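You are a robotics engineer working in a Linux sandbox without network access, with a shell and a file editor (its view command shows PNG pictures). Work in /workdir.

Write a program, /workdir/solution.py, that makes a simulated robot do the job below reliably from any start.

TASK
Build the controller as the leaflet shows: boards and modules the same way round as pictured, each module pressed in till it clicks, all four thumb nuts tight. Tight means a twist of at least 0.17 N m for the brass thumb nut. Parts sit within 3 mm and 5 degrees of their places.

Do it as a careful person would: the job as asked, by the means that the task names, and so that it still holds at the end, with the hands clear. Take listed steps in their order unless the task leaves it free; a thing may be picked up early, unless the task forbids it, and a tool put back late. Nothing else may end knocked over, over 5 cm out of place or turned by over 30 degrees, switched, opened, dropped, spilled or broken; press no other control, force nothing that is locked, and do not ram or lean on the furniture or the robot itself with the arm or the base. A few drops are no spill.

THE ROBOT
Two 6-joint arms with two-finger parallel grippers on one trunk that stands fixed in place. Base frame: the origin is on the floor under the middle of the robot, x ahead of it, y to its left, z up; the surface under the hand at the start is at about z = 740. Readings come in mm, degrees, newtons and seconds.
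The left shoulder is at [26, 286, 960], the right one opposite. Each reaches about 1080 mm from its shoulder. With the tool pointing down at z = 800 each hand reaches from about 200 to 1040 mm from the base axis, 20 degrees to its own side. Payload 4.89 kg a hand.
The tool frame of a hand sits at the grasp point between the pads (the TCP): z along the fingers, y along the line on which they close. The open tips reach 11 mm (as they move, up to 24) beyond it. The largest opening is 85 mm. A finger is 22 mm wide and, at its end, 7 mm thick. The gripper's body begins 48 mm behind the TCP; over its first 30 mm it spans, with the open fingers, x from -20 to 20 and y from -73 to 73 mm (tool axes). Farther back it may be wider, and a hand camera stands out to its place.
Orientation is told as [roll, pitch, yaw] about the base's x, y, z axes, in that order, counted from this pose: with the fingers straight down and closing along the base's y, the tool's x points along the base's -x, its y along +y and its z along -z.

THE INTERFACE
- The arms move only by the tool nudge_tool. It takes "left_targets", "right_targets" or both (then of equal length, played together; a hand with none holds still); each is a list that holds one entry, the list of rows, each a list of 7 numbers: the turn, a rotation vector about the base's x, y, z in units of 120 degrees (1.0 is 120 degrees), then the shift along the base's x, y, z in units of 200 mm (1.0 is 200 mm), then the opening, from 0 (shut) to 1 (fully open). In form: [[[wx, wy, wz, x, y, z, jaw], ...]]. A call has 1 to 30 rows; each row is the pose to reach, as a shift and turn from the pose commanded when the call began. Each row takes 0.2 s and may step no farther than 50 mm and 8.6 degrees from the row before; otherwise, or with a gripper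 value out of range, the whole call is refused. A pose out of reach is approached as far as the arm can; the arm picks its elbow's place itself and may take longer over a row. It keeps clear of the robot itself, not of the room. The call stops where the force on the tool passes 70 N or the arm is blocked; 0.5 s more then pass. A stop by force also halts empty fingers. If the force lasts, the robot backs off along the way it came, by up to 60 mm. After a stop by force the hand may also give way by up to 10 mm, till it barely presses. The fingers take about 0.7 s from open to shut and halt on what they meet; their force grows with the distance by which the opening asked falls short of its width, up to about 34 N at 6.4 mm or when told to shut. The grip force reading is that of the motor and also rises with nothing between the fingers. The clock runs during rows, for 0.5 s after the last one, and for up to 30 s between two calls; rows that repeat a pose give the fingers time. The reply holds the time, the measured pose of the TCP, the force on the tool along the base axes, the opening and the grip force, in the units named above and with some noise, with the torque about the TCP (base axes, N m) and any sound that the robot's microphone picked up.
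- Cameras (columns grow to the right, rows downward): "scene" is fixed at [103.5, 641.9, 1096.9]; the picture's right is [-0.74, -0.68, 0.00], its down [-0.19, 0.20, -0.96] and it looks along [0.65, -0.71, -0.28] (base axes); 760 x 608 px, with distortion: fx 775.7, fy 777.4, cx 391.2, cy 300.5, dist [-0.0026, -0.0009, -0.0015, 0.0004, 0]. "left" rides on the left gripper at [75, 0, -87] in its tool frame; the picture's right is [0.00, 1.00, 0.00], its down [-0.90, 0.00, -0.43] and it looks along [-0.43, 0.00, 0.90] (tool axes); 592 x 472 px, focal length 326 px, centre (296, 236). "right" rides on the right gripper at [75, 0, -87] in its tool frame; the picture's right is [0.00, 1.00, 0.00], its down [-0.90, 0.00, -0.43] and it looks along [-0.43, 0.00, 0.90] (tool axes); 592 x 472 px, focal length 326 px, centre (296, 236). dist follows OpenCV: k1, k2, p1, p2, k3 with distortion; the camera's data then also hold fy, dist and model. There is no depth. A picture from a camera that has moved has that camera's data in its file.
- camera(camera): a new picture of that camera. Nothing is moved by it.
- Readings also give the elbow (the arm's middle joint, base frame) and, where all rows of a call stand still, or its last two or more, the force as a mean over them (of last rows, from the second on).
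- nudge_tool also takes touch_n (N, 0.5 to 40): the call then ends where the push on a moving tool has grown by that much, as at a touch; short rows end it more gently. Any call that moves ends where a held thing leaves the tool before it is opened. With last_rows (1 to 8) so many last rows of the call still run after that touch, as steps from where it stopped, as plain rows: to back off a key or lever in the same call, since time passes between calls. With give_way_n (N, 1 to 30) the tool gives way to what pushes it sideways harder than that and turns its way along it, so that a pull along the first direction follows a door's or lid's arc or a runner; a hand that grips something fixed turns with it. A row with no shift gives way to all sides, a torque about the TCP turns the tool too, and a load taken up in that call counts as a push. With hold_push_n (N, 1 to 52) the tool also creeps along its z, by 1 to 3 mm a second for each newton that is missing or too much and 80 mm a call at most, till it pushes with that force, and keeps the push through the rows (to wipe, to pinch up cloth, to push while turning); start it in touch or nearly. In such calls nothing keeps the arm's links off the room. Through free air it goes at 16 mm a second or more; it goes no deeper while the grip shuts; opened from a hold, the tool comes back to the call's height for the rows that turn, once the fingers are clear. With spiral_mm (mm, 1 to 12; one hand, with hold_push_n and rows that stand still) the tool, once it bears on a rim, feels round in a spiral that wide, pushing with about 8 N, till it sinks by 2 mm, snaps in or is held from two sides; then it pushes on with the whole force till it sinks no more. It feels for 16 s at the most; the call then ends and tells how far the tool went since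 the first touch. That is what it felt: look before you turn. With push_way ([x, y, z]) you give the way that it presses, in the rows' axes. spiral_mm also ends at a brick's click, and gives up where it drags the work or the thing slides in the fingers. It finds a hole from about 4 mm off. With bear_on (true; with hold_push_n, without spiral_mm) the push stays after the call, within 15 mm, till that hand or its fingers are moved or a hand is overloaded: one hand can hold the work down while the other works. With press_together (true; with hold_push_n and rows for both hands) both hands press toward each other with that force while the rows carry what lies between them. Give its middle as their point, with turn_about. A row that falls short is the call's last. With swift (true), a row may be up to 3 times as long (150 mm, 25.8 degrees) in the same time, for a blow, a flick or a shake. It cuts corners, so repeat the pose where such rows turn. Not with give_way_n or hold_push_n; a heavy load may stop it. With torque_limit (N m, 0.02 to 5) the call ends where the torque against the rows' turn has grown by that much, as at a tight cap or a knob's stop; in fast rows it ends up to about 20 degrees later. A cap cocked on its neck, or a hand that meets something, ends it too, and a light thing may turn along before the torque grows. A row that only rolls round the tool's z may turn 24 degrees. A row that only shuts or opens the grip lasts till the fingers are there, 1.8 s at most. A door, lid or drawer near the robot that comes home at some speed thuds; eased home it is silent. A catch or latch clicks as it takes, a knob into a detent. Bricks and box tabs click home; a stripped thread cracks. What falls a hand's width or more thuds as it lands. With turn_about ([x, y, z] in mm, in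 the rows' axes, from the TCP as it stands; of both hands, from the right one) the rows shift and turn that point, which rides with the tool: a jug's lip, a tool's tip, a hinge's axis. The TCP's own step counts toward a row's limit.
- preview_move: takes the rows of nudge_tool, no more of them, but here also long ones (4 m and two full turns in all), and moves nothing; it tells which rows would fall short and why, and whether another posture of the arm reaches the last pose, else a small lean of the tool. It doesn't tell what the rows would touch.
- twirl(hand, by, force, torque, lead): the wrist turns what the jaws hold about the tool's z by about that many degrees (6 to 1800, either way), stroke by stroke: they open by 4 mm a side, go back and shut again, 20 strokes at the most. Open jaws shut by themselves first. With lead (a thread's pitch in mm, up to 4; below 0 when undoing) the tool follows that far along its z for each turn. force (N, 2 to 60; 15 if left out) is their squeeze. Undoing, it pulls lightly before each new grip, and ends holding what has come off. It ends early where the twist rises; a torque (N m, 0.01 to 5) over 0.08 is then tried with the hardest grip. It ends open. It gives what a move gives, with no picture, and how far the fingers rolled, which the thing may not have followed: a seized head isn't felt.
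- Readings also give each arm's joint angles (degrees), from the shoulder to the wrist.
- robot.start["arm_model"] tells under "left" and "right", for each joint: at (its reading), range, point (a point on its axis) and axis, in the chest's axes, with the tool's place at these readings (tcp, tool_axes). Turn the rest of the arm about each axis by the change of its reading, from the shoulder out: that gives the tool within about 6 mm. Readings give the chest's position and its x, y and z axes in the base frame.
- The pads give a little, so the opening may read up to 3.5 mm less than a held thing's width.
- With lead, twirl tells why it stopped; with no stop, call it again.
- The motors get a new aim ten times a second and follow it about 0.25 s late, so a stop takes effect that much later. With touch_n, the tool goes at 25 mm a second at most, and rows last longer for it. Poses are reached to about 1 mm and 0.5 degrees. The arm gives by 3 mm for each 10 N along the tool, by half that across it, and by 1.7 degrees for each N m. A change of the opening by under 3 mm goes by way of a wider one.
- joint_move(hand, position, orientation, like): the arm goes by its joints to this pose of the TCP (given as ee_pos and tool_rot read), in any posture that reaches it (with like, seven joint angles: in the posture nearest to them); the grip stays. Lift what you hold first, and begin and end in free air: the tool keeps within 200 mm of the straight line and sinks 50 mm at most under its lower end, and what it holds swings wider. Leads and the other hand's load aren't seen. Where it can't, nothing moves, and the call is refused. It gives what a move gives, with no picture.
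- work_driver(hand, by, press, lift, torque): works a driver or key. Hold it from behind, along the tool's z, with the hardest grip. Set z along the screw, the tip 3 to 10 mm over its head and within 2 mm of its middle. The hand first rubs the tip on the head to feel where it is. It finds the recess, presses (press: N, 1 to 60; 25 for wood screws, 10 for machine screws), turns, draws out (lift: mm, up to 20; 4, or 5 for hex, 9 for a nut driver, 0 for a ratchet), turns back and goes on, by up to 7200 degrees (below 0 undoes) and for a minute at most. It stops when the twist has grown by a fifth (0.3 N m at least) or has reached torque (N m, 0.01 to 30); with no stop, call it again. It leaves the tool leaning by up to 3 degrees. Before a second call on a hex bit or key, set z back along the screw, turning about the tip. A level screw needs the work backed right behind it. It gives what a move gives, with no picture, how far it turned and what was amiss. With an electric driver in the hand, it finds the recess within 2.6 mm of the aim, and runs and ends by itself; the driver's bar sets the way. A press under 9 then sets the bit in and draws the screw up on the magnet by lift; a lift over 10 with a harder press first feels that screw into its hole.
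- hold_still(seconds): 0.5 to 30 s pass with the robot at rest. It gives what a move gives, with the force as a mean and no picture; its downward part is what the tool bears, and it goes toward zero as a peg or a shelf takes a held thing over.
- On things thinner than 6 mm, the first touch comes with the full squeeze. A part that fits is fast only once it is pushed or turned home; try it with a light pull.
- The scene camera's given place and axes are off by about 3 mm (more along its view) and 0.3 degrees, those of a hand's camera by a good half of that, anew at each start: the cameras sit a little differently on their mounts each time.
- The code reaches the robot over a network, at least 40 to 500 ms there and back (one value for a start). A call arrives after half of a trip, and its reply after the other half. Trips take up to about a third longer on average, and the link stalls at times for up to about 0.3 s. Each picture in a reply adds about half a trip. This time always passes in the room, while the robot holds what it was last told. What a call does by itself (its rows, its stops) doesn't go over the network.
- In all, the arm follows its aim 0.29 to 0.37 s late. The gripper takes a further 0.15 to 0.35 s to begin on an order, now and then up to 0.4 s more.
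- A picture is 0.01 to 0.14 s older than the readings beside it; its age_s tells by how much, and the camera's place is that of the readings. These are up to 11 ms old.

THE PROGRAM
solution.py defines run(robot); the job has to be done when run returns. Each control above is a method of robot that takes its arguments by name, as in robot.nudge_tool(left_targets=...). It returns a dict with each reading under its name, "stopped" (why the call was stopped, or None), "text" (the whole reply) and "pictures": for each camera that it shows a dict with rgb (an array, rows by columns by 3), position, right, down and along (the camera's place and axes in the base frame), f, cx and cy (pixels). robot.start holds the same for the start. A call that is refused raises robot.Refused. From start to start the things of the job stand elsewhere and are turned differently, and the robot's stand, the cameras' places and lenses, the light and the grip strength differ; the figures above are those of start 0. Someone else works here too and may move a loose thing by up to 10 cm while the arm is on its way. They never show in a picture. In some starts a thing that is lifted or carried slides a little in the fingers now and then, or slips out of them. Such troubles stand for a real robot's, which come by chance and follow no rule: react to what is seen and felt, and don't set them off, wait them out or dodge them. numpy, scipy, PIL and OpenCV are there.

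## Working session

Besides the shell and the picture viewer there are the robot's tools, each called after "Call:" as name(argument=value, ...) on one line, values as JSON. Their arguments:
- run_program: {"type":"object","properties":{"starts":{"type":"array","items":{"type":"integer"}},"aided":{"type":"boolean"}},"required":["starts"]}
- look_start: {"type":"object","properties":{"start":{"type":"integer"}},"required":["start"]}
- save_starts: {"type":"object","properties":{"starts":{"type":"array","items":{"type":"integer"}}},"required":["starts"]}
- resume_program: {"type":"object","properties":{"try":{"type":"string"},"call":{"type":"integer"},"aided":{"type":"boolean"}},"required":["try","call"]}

Start 0 reads:
time: 0.0
left_ee_pos: [537.1, 160.0, 1069.3]
left_tool_rot: [0.0, 0.0, 0.0]
left_ft_force: [0.6, 0.1, 0.1]
left_moment: [-0.01, 0.01, -0.01]
left_gripper_width: 85.4
left_gripper_force: 0.1
left_joint angles: [14.3, 5.6, 0.0, 95.0, 100.5, 90.0, 14.3]
left_elbow: [99.4, 402.6, 1382.3]
right_ee_pos: [538.3, -454.0, 1029.2]
right_tool_rot: [0.0, 0.0, 0.0]
right_ft_force: [-0.8, -0.3, -0.5]
right_moment: [0.02, -0.02, -0.01]
right_gripper_width: 85.4
right_gripper_force: 0.0
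right_joint angles: [-20.3, -2.0, 0.0, 108.8, 106.8, 90.0, -20.3]
right_elbow: [48.9, -404.6, 1385.6]
chest position: [-0.0, -0.1, 960.1]
chest axes: [[1.0, 0.0, 0.0], [0.0, 1.0, 0.0], [0.0, 0.0, 1.0]]
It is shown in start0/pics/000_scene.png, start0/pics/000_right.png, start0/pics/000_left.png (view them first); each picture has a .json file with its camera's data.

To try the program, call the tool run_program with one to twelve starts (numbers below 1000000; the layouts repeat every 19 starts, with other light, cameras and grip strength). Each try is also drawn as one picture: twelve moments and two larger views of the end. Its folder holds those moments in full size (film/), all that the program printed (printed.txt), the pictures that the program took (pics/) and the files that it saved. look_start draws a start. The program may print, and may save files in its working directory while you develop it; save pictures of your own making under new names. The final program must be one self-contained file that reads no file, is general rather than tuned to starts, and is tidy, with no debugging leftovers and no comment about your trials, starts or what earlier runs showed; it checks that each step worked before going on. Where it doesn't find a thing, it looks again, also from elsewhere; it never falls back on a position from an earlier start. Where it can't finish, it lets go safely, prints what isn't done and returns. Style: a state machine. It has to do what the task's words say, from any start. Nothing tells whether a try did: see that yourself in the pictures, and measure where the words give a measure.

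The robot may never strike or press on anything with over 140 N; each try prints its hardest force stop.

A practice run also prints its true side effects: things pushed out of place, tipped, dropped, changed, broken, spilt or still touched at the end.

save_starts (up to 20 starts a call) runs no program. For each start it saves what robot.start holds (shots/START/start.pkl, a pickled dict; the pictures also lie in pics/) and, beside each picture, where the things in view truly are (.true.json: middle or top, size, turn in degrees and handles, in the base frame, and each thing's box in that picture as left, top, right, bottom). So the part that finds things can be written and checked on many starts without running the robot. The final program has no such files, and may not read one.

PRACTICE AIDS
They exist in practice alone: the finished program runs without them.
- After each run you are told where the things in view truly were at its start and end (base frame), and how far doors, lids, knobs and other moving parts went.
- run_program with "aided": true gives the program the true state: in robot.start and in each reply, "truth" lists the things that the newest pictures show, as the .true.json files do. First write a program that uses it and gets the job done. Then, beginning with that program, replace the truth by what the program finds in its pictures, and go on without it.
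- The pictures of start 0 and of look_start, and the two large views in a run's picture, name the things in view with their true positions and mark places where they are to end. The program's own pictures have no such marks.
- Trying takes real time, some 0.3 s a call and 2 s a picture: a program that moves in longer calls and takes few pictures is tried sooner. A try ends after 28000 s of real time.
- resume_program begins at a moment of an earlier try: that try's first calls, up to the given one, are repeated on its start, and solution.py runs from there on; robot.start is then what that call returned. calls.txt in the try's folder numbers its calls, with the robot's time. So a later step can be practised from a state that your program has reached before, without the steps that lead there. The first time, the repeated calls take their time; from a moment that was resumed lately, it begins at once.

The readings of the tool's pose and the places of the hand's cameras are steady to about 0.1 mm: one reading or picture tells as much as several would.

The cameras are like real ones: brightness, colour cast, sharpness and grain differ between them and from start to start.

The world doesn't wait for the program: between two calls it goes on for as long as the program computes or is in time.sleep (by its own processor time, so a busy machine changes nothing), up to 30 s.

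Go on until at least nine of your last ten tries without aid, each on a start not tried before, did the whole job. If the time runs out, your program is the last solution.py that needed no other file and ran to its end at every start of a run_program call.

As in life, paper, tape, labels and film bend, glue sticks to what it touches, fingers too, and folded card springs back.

```bash
cd /workdir; ls -laR . | head -50; cat start0/pics/*.json; nproc; free -g; python -V; pip list 2>/dev/null
```

```text
.:
total 16
drwxr-xr-x  4 agent agent 4096 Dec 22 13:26 .
drwxr-xr-x 22 root  root  4096 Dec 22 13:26 ..
drwxr-xr-x  2 agent agent 4096 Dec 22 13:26 pics
drwxr-xr-x  3 agent agent 4096 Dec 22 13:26 start0

./pics:
total 8
drwxr-xr-x 2 agent agent 4096 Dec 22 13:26 .
drwxr-xr-x 4 agent agent 4096 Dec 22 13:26 ..

./start0:
total 12
drwxr-xr-x 3 agent agent 4096 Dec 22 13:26 .
drwxr-xr-x 4 agent agent 4096 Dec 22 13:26 ..
drwxr-xr-x 2 agent agent 4096 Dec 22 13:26 pics

./start0/pics:
total 1284
drwxr-xr-x 2 agent agent   4096 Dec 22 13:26 .
drwxr-xr-x 3 agent agent   4096 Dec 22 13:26 ..
-rw-r--r-- 1 agent agent    194 Jan  1  1970 000_left.json
-rw-r--r-- 1 agent agent 361694 Jan  1  1970 000_left.png
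-rw-r--r-- 1 agent agent    196 Jan  1  1970 000_right.json
-rw-r--r-- 1 agent agent 321977 Jan  1  1970 000_right.png
-rw-r--r-- 1 agent agent    276 Jan  1  1970 000_scene.json
-rw-r--r-- 1 agent agent 602204 Jan  1  1970 000_scene.png
{"position": [461.5, 160.5, 1157.4], "right": [-0.0013, 1.0, -0.001], "down": [0.9027, 0.0015, 0.4303], "along": [0.4303, -0.0004, -0.9027], "f": 326.4, "cx": 296.0, "cy": 236.0, "age_s": 0.042}{"position": [463.5, -454.3, 1117.1], "right": [-0.0012, 1.0, -0.0007], "down": [0.9029, 0.0014, 0.4299], "along": [0.4299, -0.0001, -0.9029], "f": 326.4, "cx": 296.0, "cy": 236.0, "age_s": 0.016}{"position": [103.5, 641.9, 1096.9], "right": [-0.7377, -0.6752, 0.0], "down": [-0.1865, 0.2037, -0.9611], "along": [0.6489, -0.709, -0.2762], "f": 775.7, "cx": 391.2, "cy": 300.5, "fy": 777.4, "dist": [-0.0026, -0.0009, -0.0015, 0.0004, 0], "model": "radial", "age_s": 0.034}2
               total        used        free      shared  buff/cache   available
Mem:               3           0           3           0           0           3
Swap:              0           0           0
Python 3.13.15
```

View /workdir/start0/pics/000_scene.png

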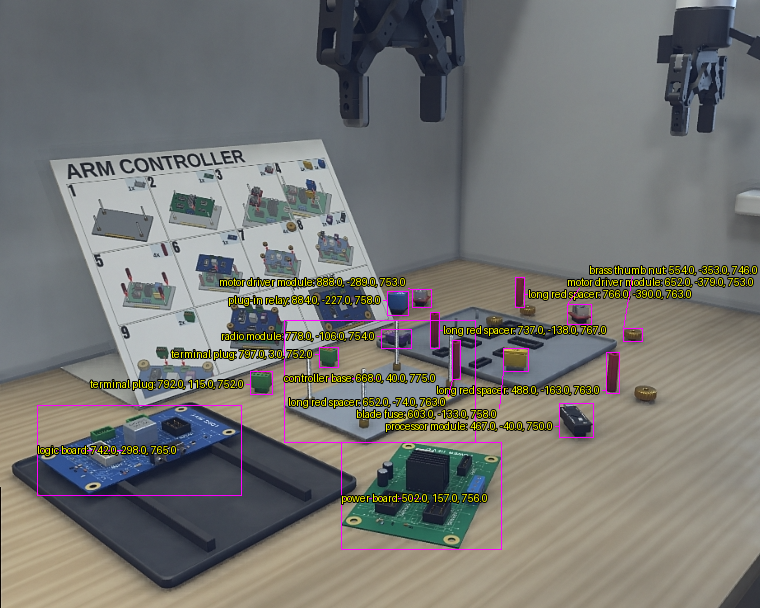

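View /workdir/start0/pics/000_right.png

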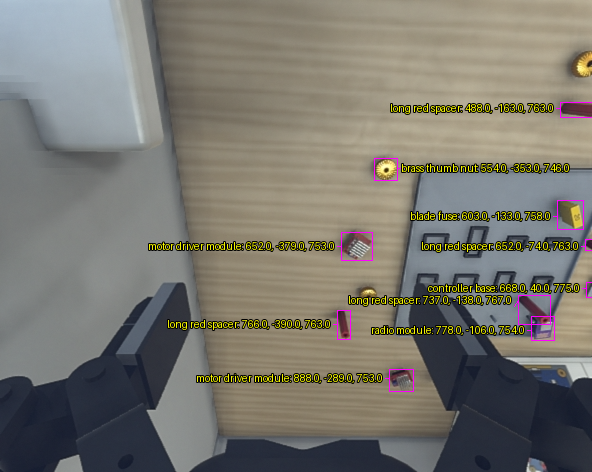

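View /workdir/start0/pics/000_left.png

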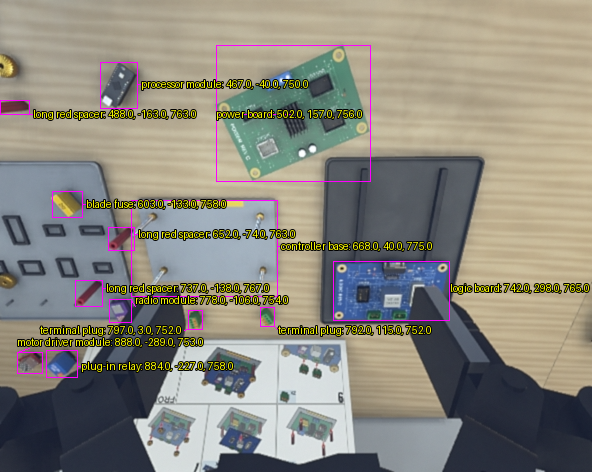

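Call:
save_starts(starts=[0,1,2,3,4,5,6,7,8,9,10,11,12,13,14,15,16,17,18])

```text
shots/0: start.pkl, pics/000_scene.true.json, pics/000_right.true.json, pics/000_left.true.json
shots/1: start.pkl, pics/000_scene.true.json, pics/000_right.true.json, pics/000_left.true.json
shots/2: start.pkl, pics/000_scene.true.json, pics/000_right.true.json, pics/000_left.true.json
shots/3: start.pkl, pics/000_scene.true.json, pics/000_right.true.json, pics/000_left.true.json
shots/4: start.pkl, pics/000_scene.true.json, pics/000_right.true.json, pics/000_left.true.json
shots/5: start.pkl, pics/000_scene.true.json, pics/000_right.true.json, pics/000_left.true.json
shots/6: start.pkl, pics/000_scene.true.json, pics/000_right.true.json, pics/000_left.true.json
shots/7: start.pkl, pics/000_scene.true.json, pics/000_right.true.json, pics/000_left.true.json
shots/8: start.pkl, pics/000_scene.true.json, pics/000_right.true.json, pics/000_left.true.json
shots/9: start.pkl, pics/000_scene.true.json, pics/000_right.true.json, pics/000_left.true.json
shots/10: start.pkl, pics/000_scene.true.json, pics/000_right.true.json, pics/000_left.true.json
shots/11: start.pkl, pics/000_scene.true.json, pics/000_right.true.json, pics/000_left.true.json
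shots/12: start.pkl, pics/000_scene.true.json, pics/000_right.true.json, pics/000_left.true.json
shots/13: start.pkl, pics/000_scene.true.json, pics/000_right.true.json, pics/000_left.true.json
shots/14: start.pkl, pics/000_scene.true.json, pics/000_right.true.json, pics/000_left.true.json
shots/15: start.pkl, pics/000_scene.true.json, pics/000_right.true.json, pics/000_left.true.json
shots/16: start.pkl, pics/000_scene.true.json, pics/000_right.true.json, pics/000_left.true.json
shots/17: start.pkl, pics/000_scene.true.json, pics/000_right.true.json, pics/000_left.true.json
shots/18: start.pkl, pics/000_scene.true.json, pics/000_right.true.json, pics/000_left.true.json
```

```bash
cd /workdir; mkdir -p v; python -c "
import cv2,numpy as np
im=cv2.imread('shots/0/pics/000_scene.png')
cv2.imwrite('v/a.png',cv2.resize(im[130:420,40:400],None,fx=4,fy=4,interpolation=cv2.INTER_CUBIC))
ims=[cv2.imread(f'shots/{i}/pics/000_scene.png') for i in range(1,7)]
cv2.imwrite('v/b.png',np.vstack([np.hstack(ims[:3]),np.hstack(ims[3:])]))
ims=[np.hstack([cv2.imread(f'shots/{i}/pics/000_{c}.png') for c in ('right','left')]) for i in range(1,7)]
cv2.imwrite('v/c.png',np.vstack([np.hstack(ims[:2]),np.hstack(ims[2:4]),np.hstack(ims[4:])]))
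"
```

```text
(no output)
```

View /workdir/v/a.png

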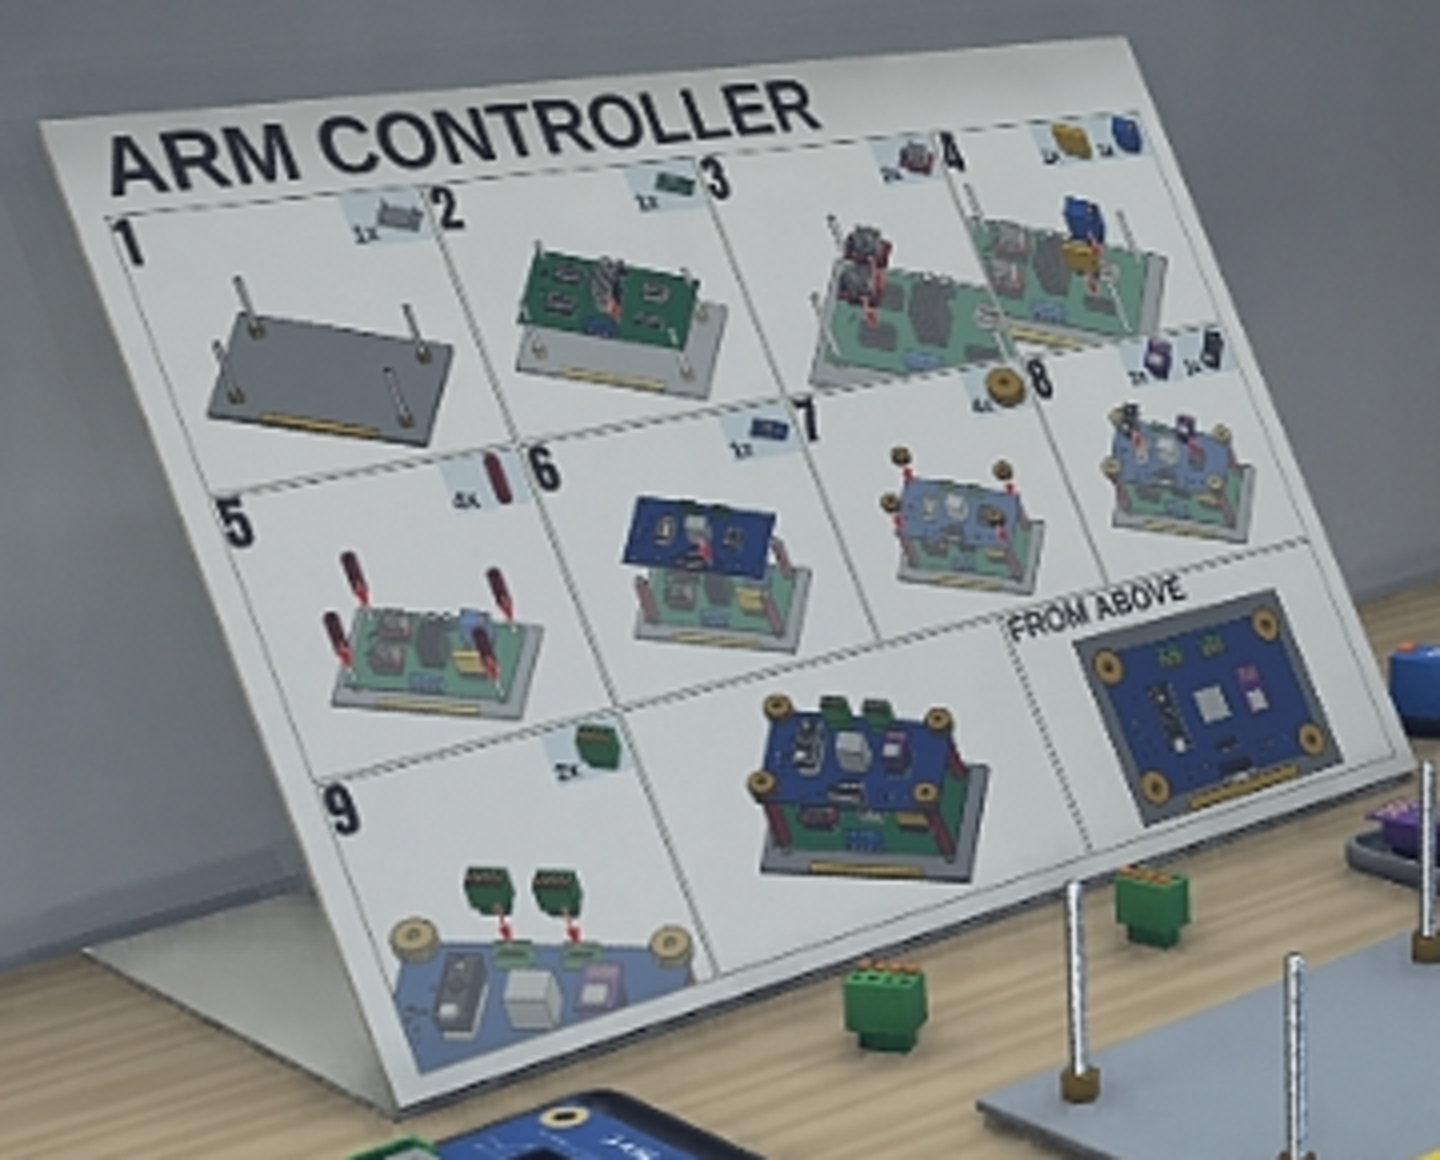

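View /workdir/v/b.png

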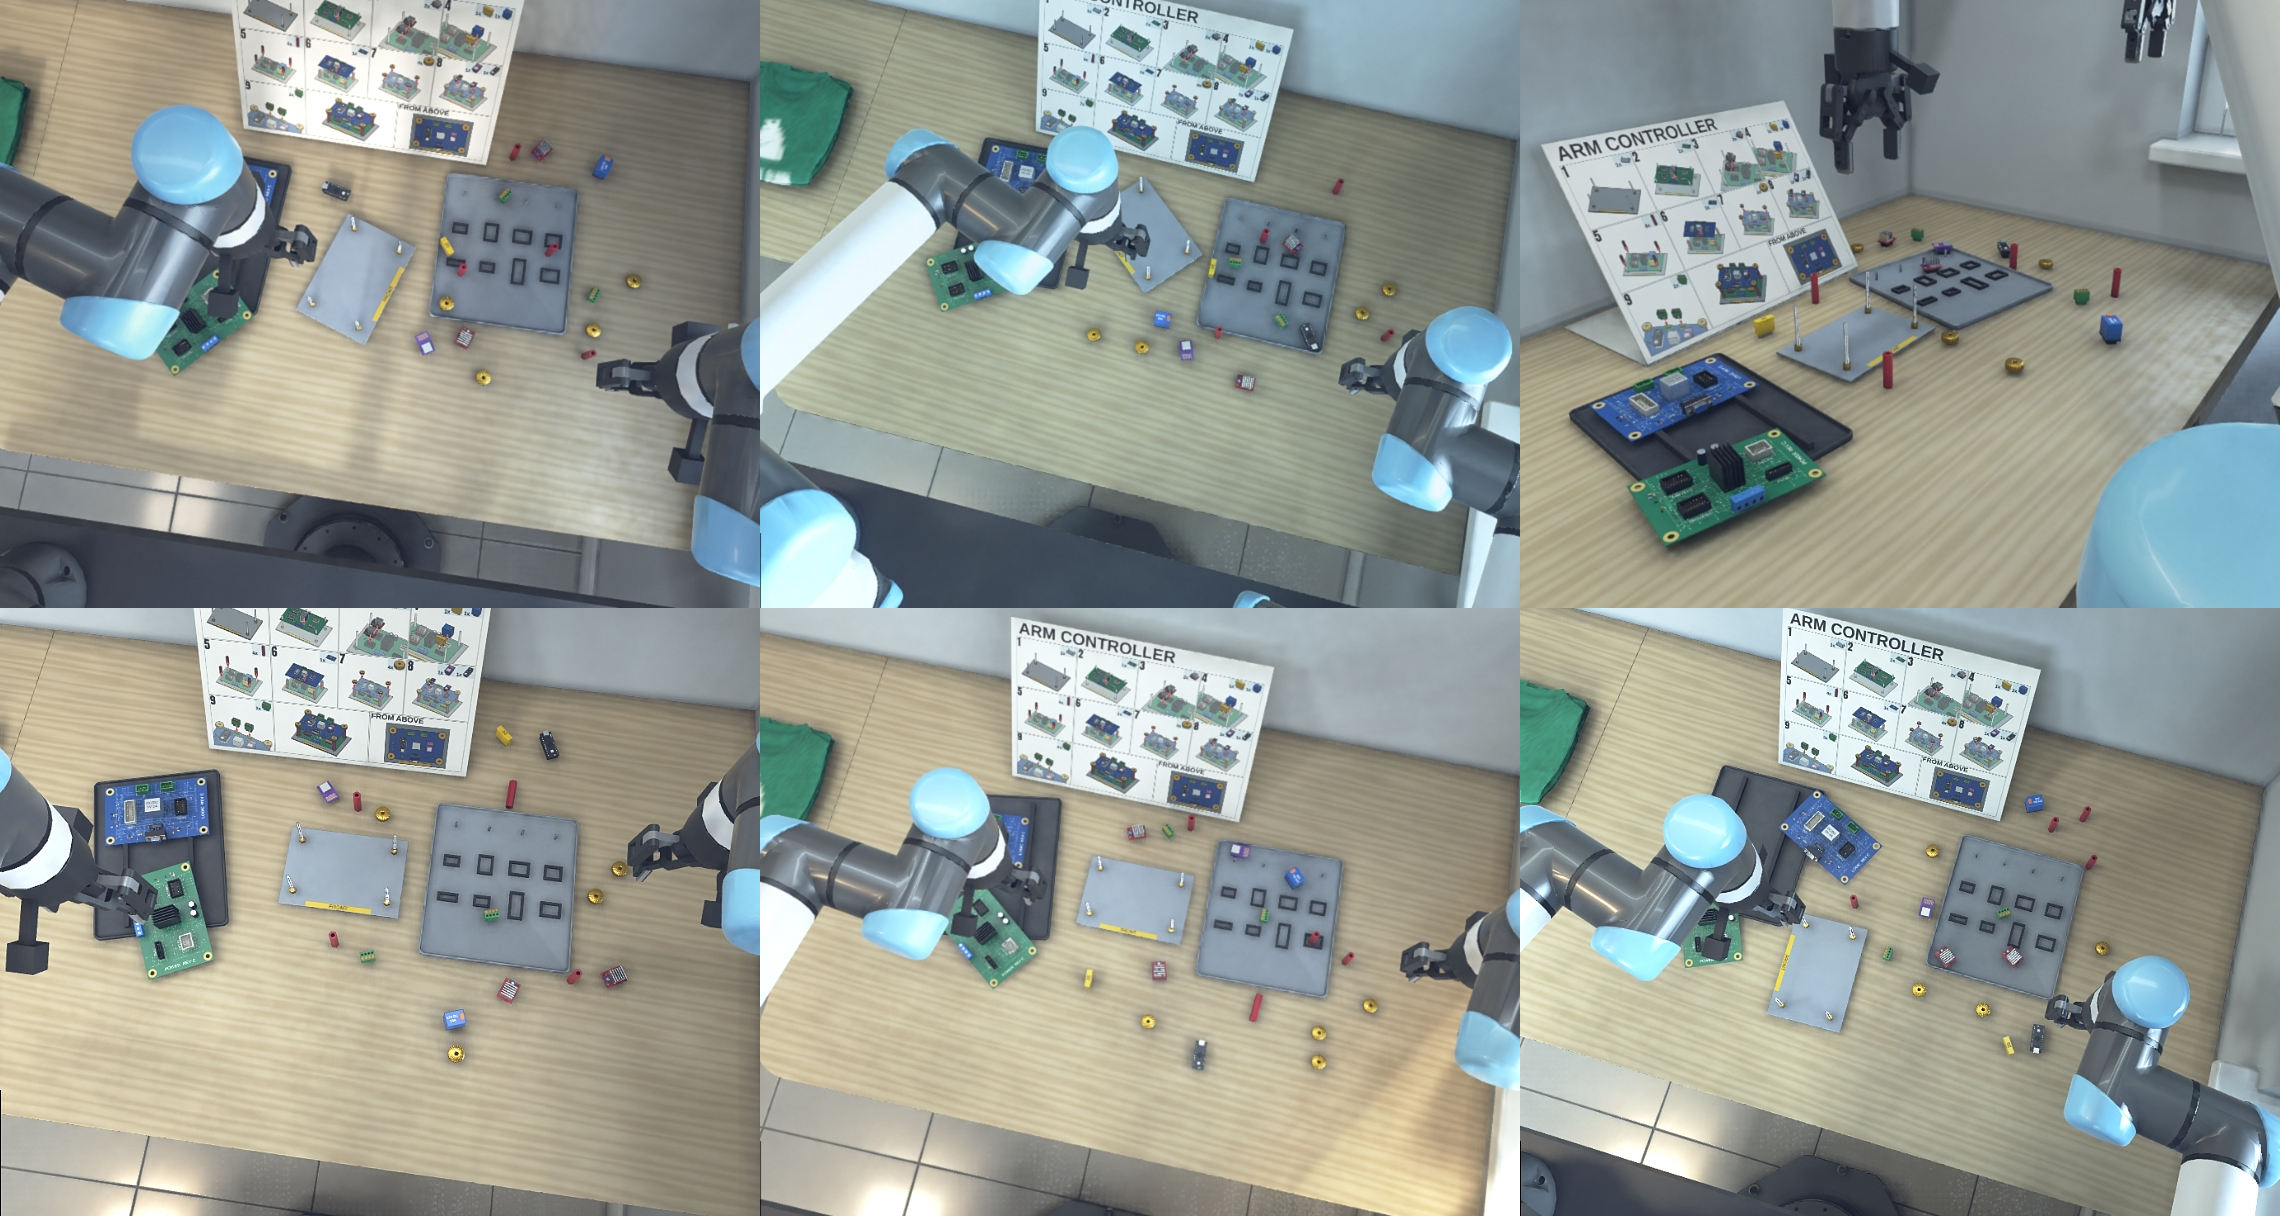

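View /workdir/v/c.png

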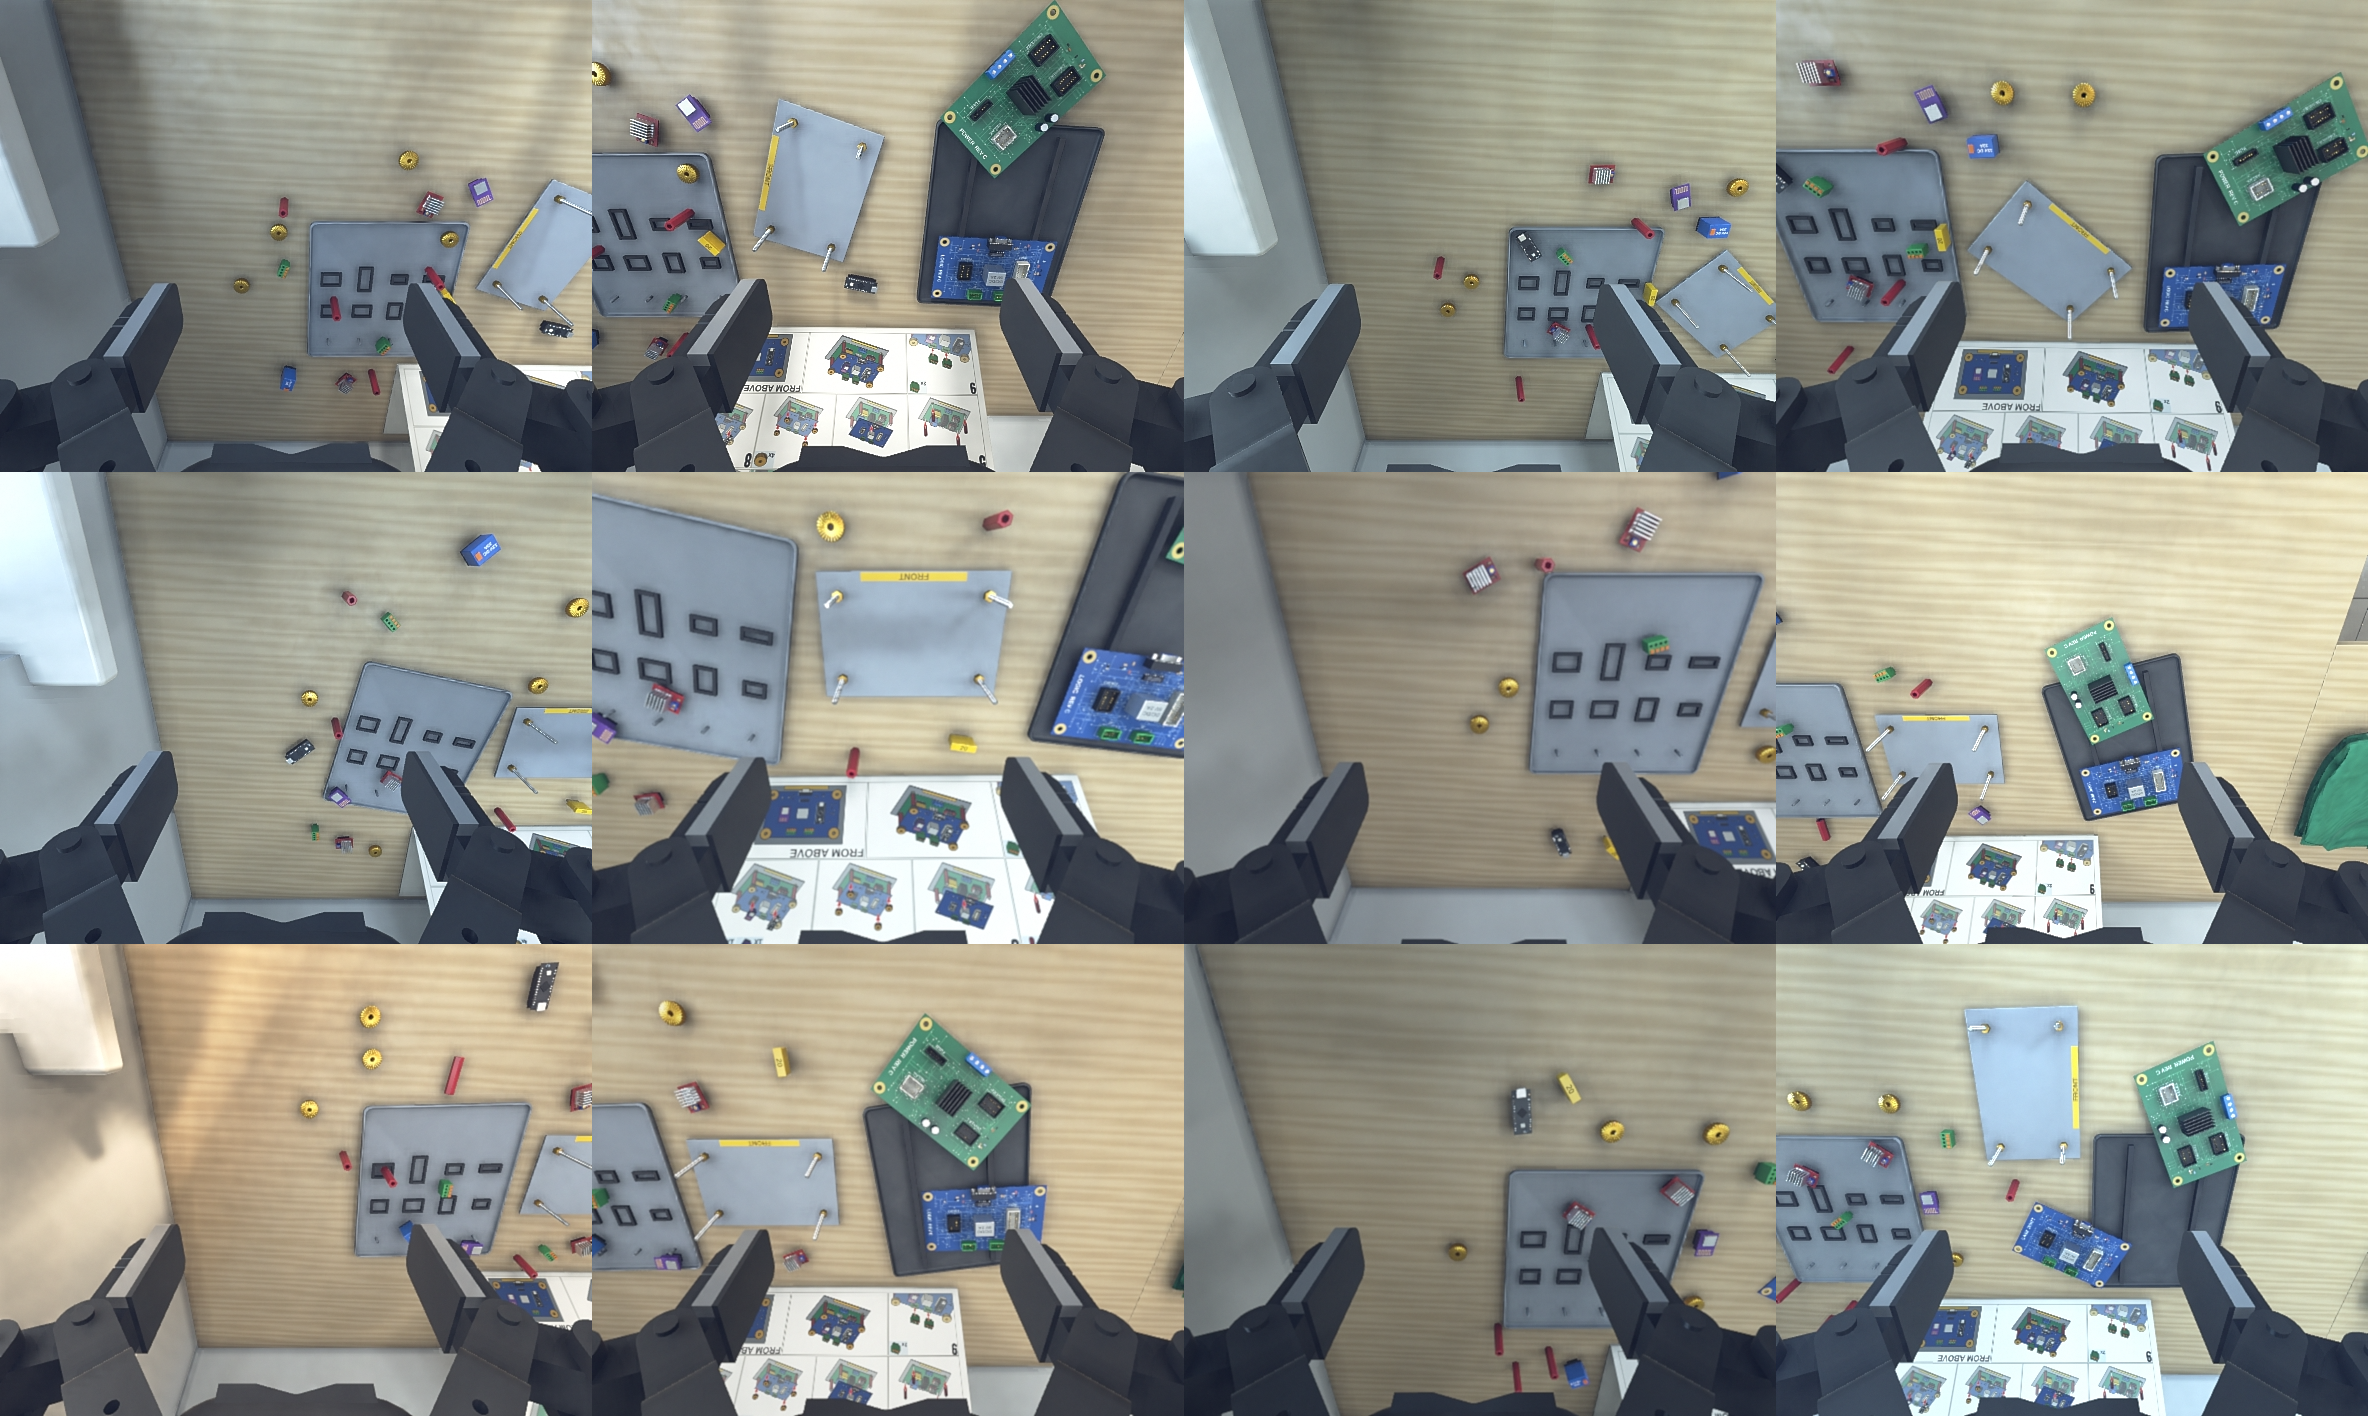

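```bash
cd /workdir; cat > tr.py <<'E'
import json,glob,pickle
def truth(s):
    out={}
    for c in ('scene','left','right'):
        for t in json.load(open(f'shots/{s}/pics/000_{c}.true.json'))['things']:
            out[(t['name'],tuple(t['centre']))]=t
    return sorted(out.values(),key=lambda t:t['name'])
if __name__=='__main__':
    for s in range(19):
        T=truth(s)
        d=pickle.load(open(f'shots/{s}/start.pkl','rb'))
        print(s,len(T),'L',d['left_ee_pos'],d['left_tool_rot'],'R',d['right_ee_pos'],d['chest position'],'f',d['pictures']['left']['f'],d['pictures']['right']['f'],d['pictures']['scene']['position'])
        print('   ',' | '.join(f"{''.join(w[:3] for w in t['name'].split()[-2:])} {int(t['centre'][0])},{int(t['centre'][1])},{int(t['foot_top_z'][0])} y{int(t['yaw']) if 'yaw' in t else ''}"+(f" T{t['tilt']}" if t.get('tilt') else '') for t in T))
E
python tr.py
```

```text
0 16 L [537.1, 160.0, 1069.3] [0.0, 0.0, 0.0] R [538.3, -454.0, 1029.2] [-0.0, -0.1, 960.1] f 326.4 326.4 [ 103.5  641.9 1096.9]
    blafus 603,-133,744 y29 | thunut 554,-353,740 y-163 | conbas 668,40,740 y-90 | logboa 742,298,754 y-90 | redspa 488,-163,740 y134 | redspa 766,-390,740 y168 | redspa 737,-138,744 y-17 | redspa 652,-74,740 y26 | drimod 652,-379,740 y146 | drimod 888,-289,740 y116 | plurel 884,-227,740 y25 | powboa 502,157,740 y-67 | promod 467,-40,740 y51 | radmod 778,-106,744 y-80 | terplu 792,115,740 y30 | terplu 797,3,740 y-171
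1 16 L [545.0, 130.5, 1062.2] [0.0, 0.0, 0.1] R [450.9, -333.0, 1076.2] [-0.0, 0.0, 960.2] f 326.4 326.4 [ 365.1  -51.4 1820. ]
    blafus 669,-103,744 y-143 | thunut 568,-355,740 y155 | conbas 600,37,740 y-19 | logboa 714,277,754 y-93 | redspa 632,-132,744 y-6 | redspa 525,-347,740 y-156 | redspa 847,-196,740 y-163 | redspa 686,-272,744 y63 | drimod 526,-151,740 y160 | drimod 862,-242,740 y-38 | plurel 843,-345,740 y-16 | powboa 489,283,740 y-45 T6 | promod 741,92,740 y167 | radmod 507,-88,740 y-60 | terplu 624,-349,740 y160 | terplu 770,-188,744 y144
2 16 L [556.0, 70.0, 1041.0] [0.0, 0.0, 0.0] R [433.9, -354.8, 1090.8] [-0.0, 0.1, 960.0] f 326.4 326.4 [ 181.3 -100.8 2149.8]
    blafus 658,-94,744 y-179 | thunut 493,-7,740 y82 | conbas 698,39,740 y-132 | logboa 750,273,754 y-88 | redspa 546,-130,740 y-130 | redspa 863,-282,740 y176 | redspa 610,-414,740 y146 | redspa 737,-171,744 y-168 | drimod 737,-224,744 y61 | drimod 474,-194,740 y-88 | plurel 546,-31,740 y-88 | powboa 553,312,740 y-58 T9 | promod 577,-284,744 y-57 | radmod 504,-83,740 y109 | terplu 679,-131,744 y94 | terplu 594,-231,744 y-135
3 16 L [612.0, -34.8, 990.6] [0.0, 0.0, 0.0] R [421.3, -433.4, 1093.8] [0.0, 0.0, 959.9] f 326.4 326.4 [  37.   657.7 1196.8]
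    blafus 735,50,740 y81 | thunut 518,-84,740 y54 | conbas 618,-10,740 y-90 | logboa 682,236,754 y-98 | redspa 515,57,740 y-38 | redspa 580,-370,740 y-121 | redspa 757,-74,740 y43 | redspa 398,-365,740 y-173 | drimod 827,-341,740 y96 | drimod 681,-273,744 y-120 | plurel 345,-216,740 y-49 | powboa 517,305,754 y-106 | promod 628,-424,740 y40 | radmod 715,-356,744 y-44 | terplu 797,-394,740 y-176 | terplu 428,-308,740 y-136
4 16 L [562.9, 242.3, 1094.7] [0.0, 0.0, 0.1] R [709.7, -374.5, 1021.0] [0.0, 0.0, 960.0] f 326.4 326.4 [ 358.3  -87.3 1813.2]
    blafus 1031,-181,740 y45 | thunut 515,-160,740 y-24 | conbas 768,40,740 y-90 | logboa 823,346,754 y-75 | redspa 934,-203,738 y-94 T90 | redspa 654,37,740 y-62 | redspa 645,-316,740 y-110 | redspa 879,36,740 y95 | drimod 616,-225,740 y158 | drimod 656,-375,740 y-61 | plurel 561,-152,740 y-70 | powboa 653,286,746 y-155 T4 | promod 1027,-255,740 y112 | radmod 894,85,740 y130 | terplu 637,-16,740 y-71 | terplu 724,-189,744 y107
5 16 L [649.2, 201.0, 1049.7] [0.0, 0.0, 0.0] R [639.5, -401.0, 1092.4] [0.1, 0.2, 960.1] f 326.4 326.4 [ 345.2  -80.5 2114.2]
    blafus 611,85,740 y4 | thunut 564,-26,740 y150 | conbas 768,40,740 y-90 | logboa 817,330,744 y-83 T6 | redspa 625,-197,738 y-95 T90 | redspa 735,-332,740 y-70 | redspa 920,-27,740 y-10 | redspa 758,-270,744 y69 | drimod 652,-26,740 y-165 | drimod 888,65,740 y-67 | plurel 857,-222,744 y41 | powboa 649,274,740 y-127 T8 | promod 527,-120,740 y93 | radmod 889,-121,744 y177 | terplu 781,-183,744 y180 | terplu 901,10,740 y-131
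6 16 L [543.5, 137.6, 1073.2] [0.0, 0.0, 0.1] R [528.6, -346.9, 999.7] [0.1, 0.1, 960.1] f 326.4 326.4 [ 305.7 -151.1 2136.4]
    blafus 509,-259,740 y34 | thunut 806,-45,740 y34 | conbas 543,84,740 y-178 | logboa 778,138,740 y-115 T5 | redspa 907,-239,740 y-117 | redspa 857,-319,740 y-163 | redspa 943,-288,740 y152 | redspa 673,58,740 y-53 | drimod 626,-119,744 y-127 | drimod 657,-228,744 y-122 | plurel 939,-196,740 y116 | powboa 575,292,740 y-156 T7 | promod 533,-302,740 y-84 | radmod 699,-64,740 y-88 | terplu 603,-22,740 y178 | terplu 726,-195,744 y-54
7 16 L [543.7, 135.5, 1042.1] [0.0, 0.0, 0.0] R [517.0, -329.7, 1028.9] [-0.0, 0.1, 959.9] f 326.4 326.4 [ 382.8 -448.3 1703.4]
    blafus 610,138,740 y-104 | thunut 668,8,740 y156 | conbas 771,30,740 y-94 | logboa 810,381,744 y83 T5 | redspa 644,-221,740 y136 | redspa 877,-52,740 y-60 | redspa 943,-197,740 y86 | redspa 731,-407,740 y159 | drimod 788,-105,744 y-158 | drimod 709,-115,744 y142 | plurel 1010,-257,740 y161 | powboa 598,361,740 y38 T7 | promod 960,-341,740 y130 | radmod 616,23,740 y-84 | terplu 810,-408,740 y-94 | terplu 880,113,740 y-3
8 16 L [522.8, 202.3, 1086.0] [0.0, 0.0, 0.0] R [589.8, -262.0, 1083.7] [-0.1, -0.0, 960.0] f 326.4 326.4 [ 271.2  -37.1 1807.2]
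    blafus 469,-226,740 y-6 | thunut 811,-159,735 y153 T30 | conbas 604,58,740 y175 | logboa 691,296,747 y-177 T5 | redspa 600,-155,744 y-151 | redspa 795,106,740 y-166 | redspa 510,-168,740 y-39 | redspa 874,-356,740 y-140 | drimod 611,-388,740 y179 | drimod 538,-47,740 y121 | plurel 548,-370,740 y-149 | powboa 498,288,740 y-115 T9 | promod 757,-262,744 y119 | radmod 772,-59,740 y-98 | terplu 666,-129,744 y-75 | terplu 599,-114,744 y-34
9 16 L [696.7, 328.8, 1019.4] [0.0, 0.0, 0.0] R [634.3, -261.5, 1008.1] [0.3, 0.0, 960.1] f 326.4 326.4 [ 132.3  716.4 1240.6]
    blafus 766,-63,740 y-120 | thunut 935,-266,740 y147 | conbas 566,18,740 y-1 | logboa 785,305,754 y-88 | redspa 505,-179,740 y-166 | redspa 722,43,740 y-35 | redspa 823,-29,740 y131 | redspa 481,-307,740 y169 | drimod 732,-361,740 y122 | drimod 804,93,740 y-65 | plurel 640,-365,740 y152 | powboa 632,355,749 y-2 T5 | promod 671,-265,744 y-33 | radmod 847,22,740 y71 | terplu 803,-147,744 y-105 | terplu 550,-216,740 y59
10 16 L [536.0, 163.5, 999.9] [0.0, 0.0, 0.0] R [631.9, -302.3, 1075.9] [0.1, 0.0, 960.0] f 326.4 326.4 [ 151.7   60.8 2135.2]
    blafus 692,-111,744 y-91 | thunut 545,-1,740 y47 | conbas 668,40,740 y-90 | logboa 720,289,754 y-100 | redspa 803,33,740 y128 | redspa 504,-1,740 y-77 | redspa 871,-252,740 y-3 | redspa 493,-287,740 y124 | drimod 450,-224,740 y107 | drimod 602,-348,740 y1 | plurel 598,-207,744 y52 | powboa 546,338,749 y25 T2 | promod 613,-90,744 y74 | radmod 533,-362,740 y172 | terplu 470,-149,740 y61 | terplu 667,-340,740 y-101
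11 16 L [645.9, 30.8, 1001.4] [0.0, 0.0, 0.0] R [498.1, -428.3, 999.6] [-0.0, 0.1, 959.9] f 326.4 326.4 [   4.8 -187.4 2173.9]
    blafus 780,-103,740 y92 | thunut 627,-186,744 y-159 | conbas 618,1,740 y90 | logboa 757,316,743 y77 T5 | redspa 814,-15,740 y77 | redspa 903,-314,740 y-155 | redspa 582,-295,744 y178 | redspa 862,-268,740 y117 | drimod 508,-258,740 y-149 | drimod 892,-379,740 y-67 | plurel 737,-213,744 y14 | powboa 562,194,754 y-89 | promod 656,-424,740 y32 | radmod 386,-217,740 y-75 | terplu 756,-452,740 y-91 | terplu 729,-40,740 y1
12 16 L [558.3, 48.1, 1062.7] [0.0, 0.0, 0.0] R [629.3, -426.9, 1031.0] [-0.1, 0.2, 960.2] f 326.4 326.4 [ 216.1 -210.1 1815.3]
    blafus 495,-397,740 y-14 | thunut 495,65,740 y61 | conbas 607,-17,740 y-100 | logboa 700,294,754 y-94 | redspa 719,22,740 y98 | redspa 499,-118,740 y1 | redspa 576,-350,744 y116 | redspa 832,-238,740 y118 | drimod 860,-393,740 y-159 | drimod 515,-202,744 y87 | plurel 496,-72,740 y169 | powboa 554,287,754 y-95 | promod 408,-199,740 y112 | radmod 737,-114,740 y48 | terplu 569,-421,740 y-93 | terplu 747,-46,740 y-8
13 16 L [551.2, 102.4, 1097.5] [0.0, 0.0, 0.0] R [410.9, -381.2, 1002.6] [0.0, 0.1, 959.9] f 326.4 326.4 [ 358.5    2.  1816. ]
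    blafus 510,100,740 y58 | thunut 728,-329,740 y7 | conbas 711,58,740 y-11 | logboa 748,289,754 y-86 | redspa 906,-257,740 y159 | redspa 791,-377,740 y-63 | redspa 865,-212,740 y-61 | redspa 742,-373,740 y-38 | drimod 608,-172,744 y-33 | drimod 675,-273,744 y-25 | plurel 615,-330,740 y-65 | powboa 546,305,740 y146 T7 | promod 758,-190,744 y93 | radmod 503,-159,740 y-137 | terplu 441,-14,740 y107 | terplu 756,-231,744 y-114
14 16 L [555.2, 77.8, 1011.7] [0.0, 0.0, 0.0] R [468.3, -379.1, 1017.9] [-0.2, 0.0, 960.0] f 326.4 326.4 [ 397.5 -200.7 1808.2]
    blafus 452,-79,740 y-20 | thunut 688,-198,744 y39 | conbas 688,-43,740 y-171 | logboa 671,297,754 y-89 | redspa 662,-392,740 y10 | redspa 659,-444,740 y-88 | redspa 661,-258,744 y-75 | redspa 825,-462,740 y18 | drimod 611,-422,740 y71 | drimod 942,-351,740 y-12 | plurel 867,-330,740 y178 | powboa 519,168,740 y-73 T10 | promod 513,-275,740 y161 | radmod 648,84,740 y174 | terplu 777,-244,744 y-111 | terplu 721,82,740 y-12
15 16 L [680.0, 232.3, 1026.2] [0.0, 0.0, 0.0] R [578.3, -372.8, 1026.2] [-0.0, -0.0, 960.2] f 326.4 326.4 [ 361.9   93.5 1868. ]
    blafus 460,-309,740 y141 | thunut 495,134,740 y22 | conbas 719,62,740 y22 | logboa 778,295,754 y-104 | redspa 924,-257,740 y-130 | redspa 552,-283,740 y77 | redspa 563,63,740 y165 | redspa 741,-118,744 y-2 | drimod 886,-351,740 y110 | drimod 815,-103,744 y174 | plurel 600,-378,740 y-84 | powboa 602,324,754 y73 | promod 698,-69,740 y-70 | radmod 492,-202,740 y-174 | terplu 776,-153,744 y124 | terplu 532,-363,740 y-38
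16 16 L [553.8, 84.1, 1046.5] [0.0, 0.0, 0.0] R [473.3, -412.2, 1067.9] [-0.0, 0.0, 960.0] f 326.4 326.4 [ 266.6  -54.4 2155.4]
    blafus 528,2,740 y-97 | thunut 436,-291,740 y-176 | conbas 708,62,740 y6 | logboa 684,365,746 y95 T5 | redspa 444,-194,740 y-134 | redspa 960,-207,740 y-12 | redspa 862,-183,740 y61 | redspa 543,-312,740 y73 | drimod 438,-34,740 y109 | drimod 621,-363,740 y121 | plurel 613,-261,744 y165 | powboa 542,362,745 y79 T5 | promod 595,-66,739 y-169 T5 | radmod 828,-367,740 y20 | terplu 750,-252,744 y-84 | terplu 551,107,740 y51
17 16 L [546.8, 122.8, 1079.3] [0.0, 0.0, 0.1] R [444.5, -341.3, 1087.6] [0.2, -0.0, 960.0] f 326.4 326.4 [ 154.3 1117.7 1389. ]
    blafus 818,-343,740 y29 | thunut 785,125,740 y-170 | conbas 668,33,740 y-89 | logboa 722,372,754 y-78 | redspa 503,-209,740 y-115 | redspa 599,-204,744 y-138 | redspa 481,-14,740 y-110 | redspa 671,-422,740 y-79 | drimod 785,-15,740 y-67 | drimod 709,-372,740 y42 | plurel 459,-167,740 y-102 | powboa 553,260,754 y61 | promod 829,-192,739 y-10 T87 | radmod 600,-136,744 y83 | terplu 569,20,740 y-24 | terplu 556,80,740 y-98
18 16 L [595.5, 46.5, 1014.3] [0.0, 0.0, 0.0] R [485.3, -394.1, 997.6] [-0.2, -0.1, 960.0] f 326.4 326.4 [ 319.1  -25.4 1839. ]
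    blafus 598,-23,740 y164 | thunut 758,-424,740 y171 | conbas 706,-3,740 y-95 | logboa 778,259,754 y-92 | redspa 817,-352,744 y139 | redspa 534,-63,740 y-166 | redspa 514,1,740 y148 | redspa 847,-2,740 y-73 | drimod 922,-309,740 y-65 | drimod 900,-383,740 y84 | plurel 655,-437,740 y178 | powboa 617,308,754 y138 | promod 637,-315,744 y-156 | radmod 785,-314,744 y75 | terplu 684,-179,744 y83 | terplu 596,51,740 y31
```

```bash
cd /workdir; python -c "
import cv2,numpy as np
for n,r in (('c',range(7,13)),('b',range(13,19))):
  ims=[np.hstack([cv2.imread(f'shots/{i}/pics/000_{c}.png') for c in ('right','left')]) for i in r]
  cv2.imwrite(f'v/{n}.png',np.vstack([np.hstack(ims[:2]),np.hstack(ims[2:4]),np.hstack(ims[4:])]))
"
```

```text
(no output)
```

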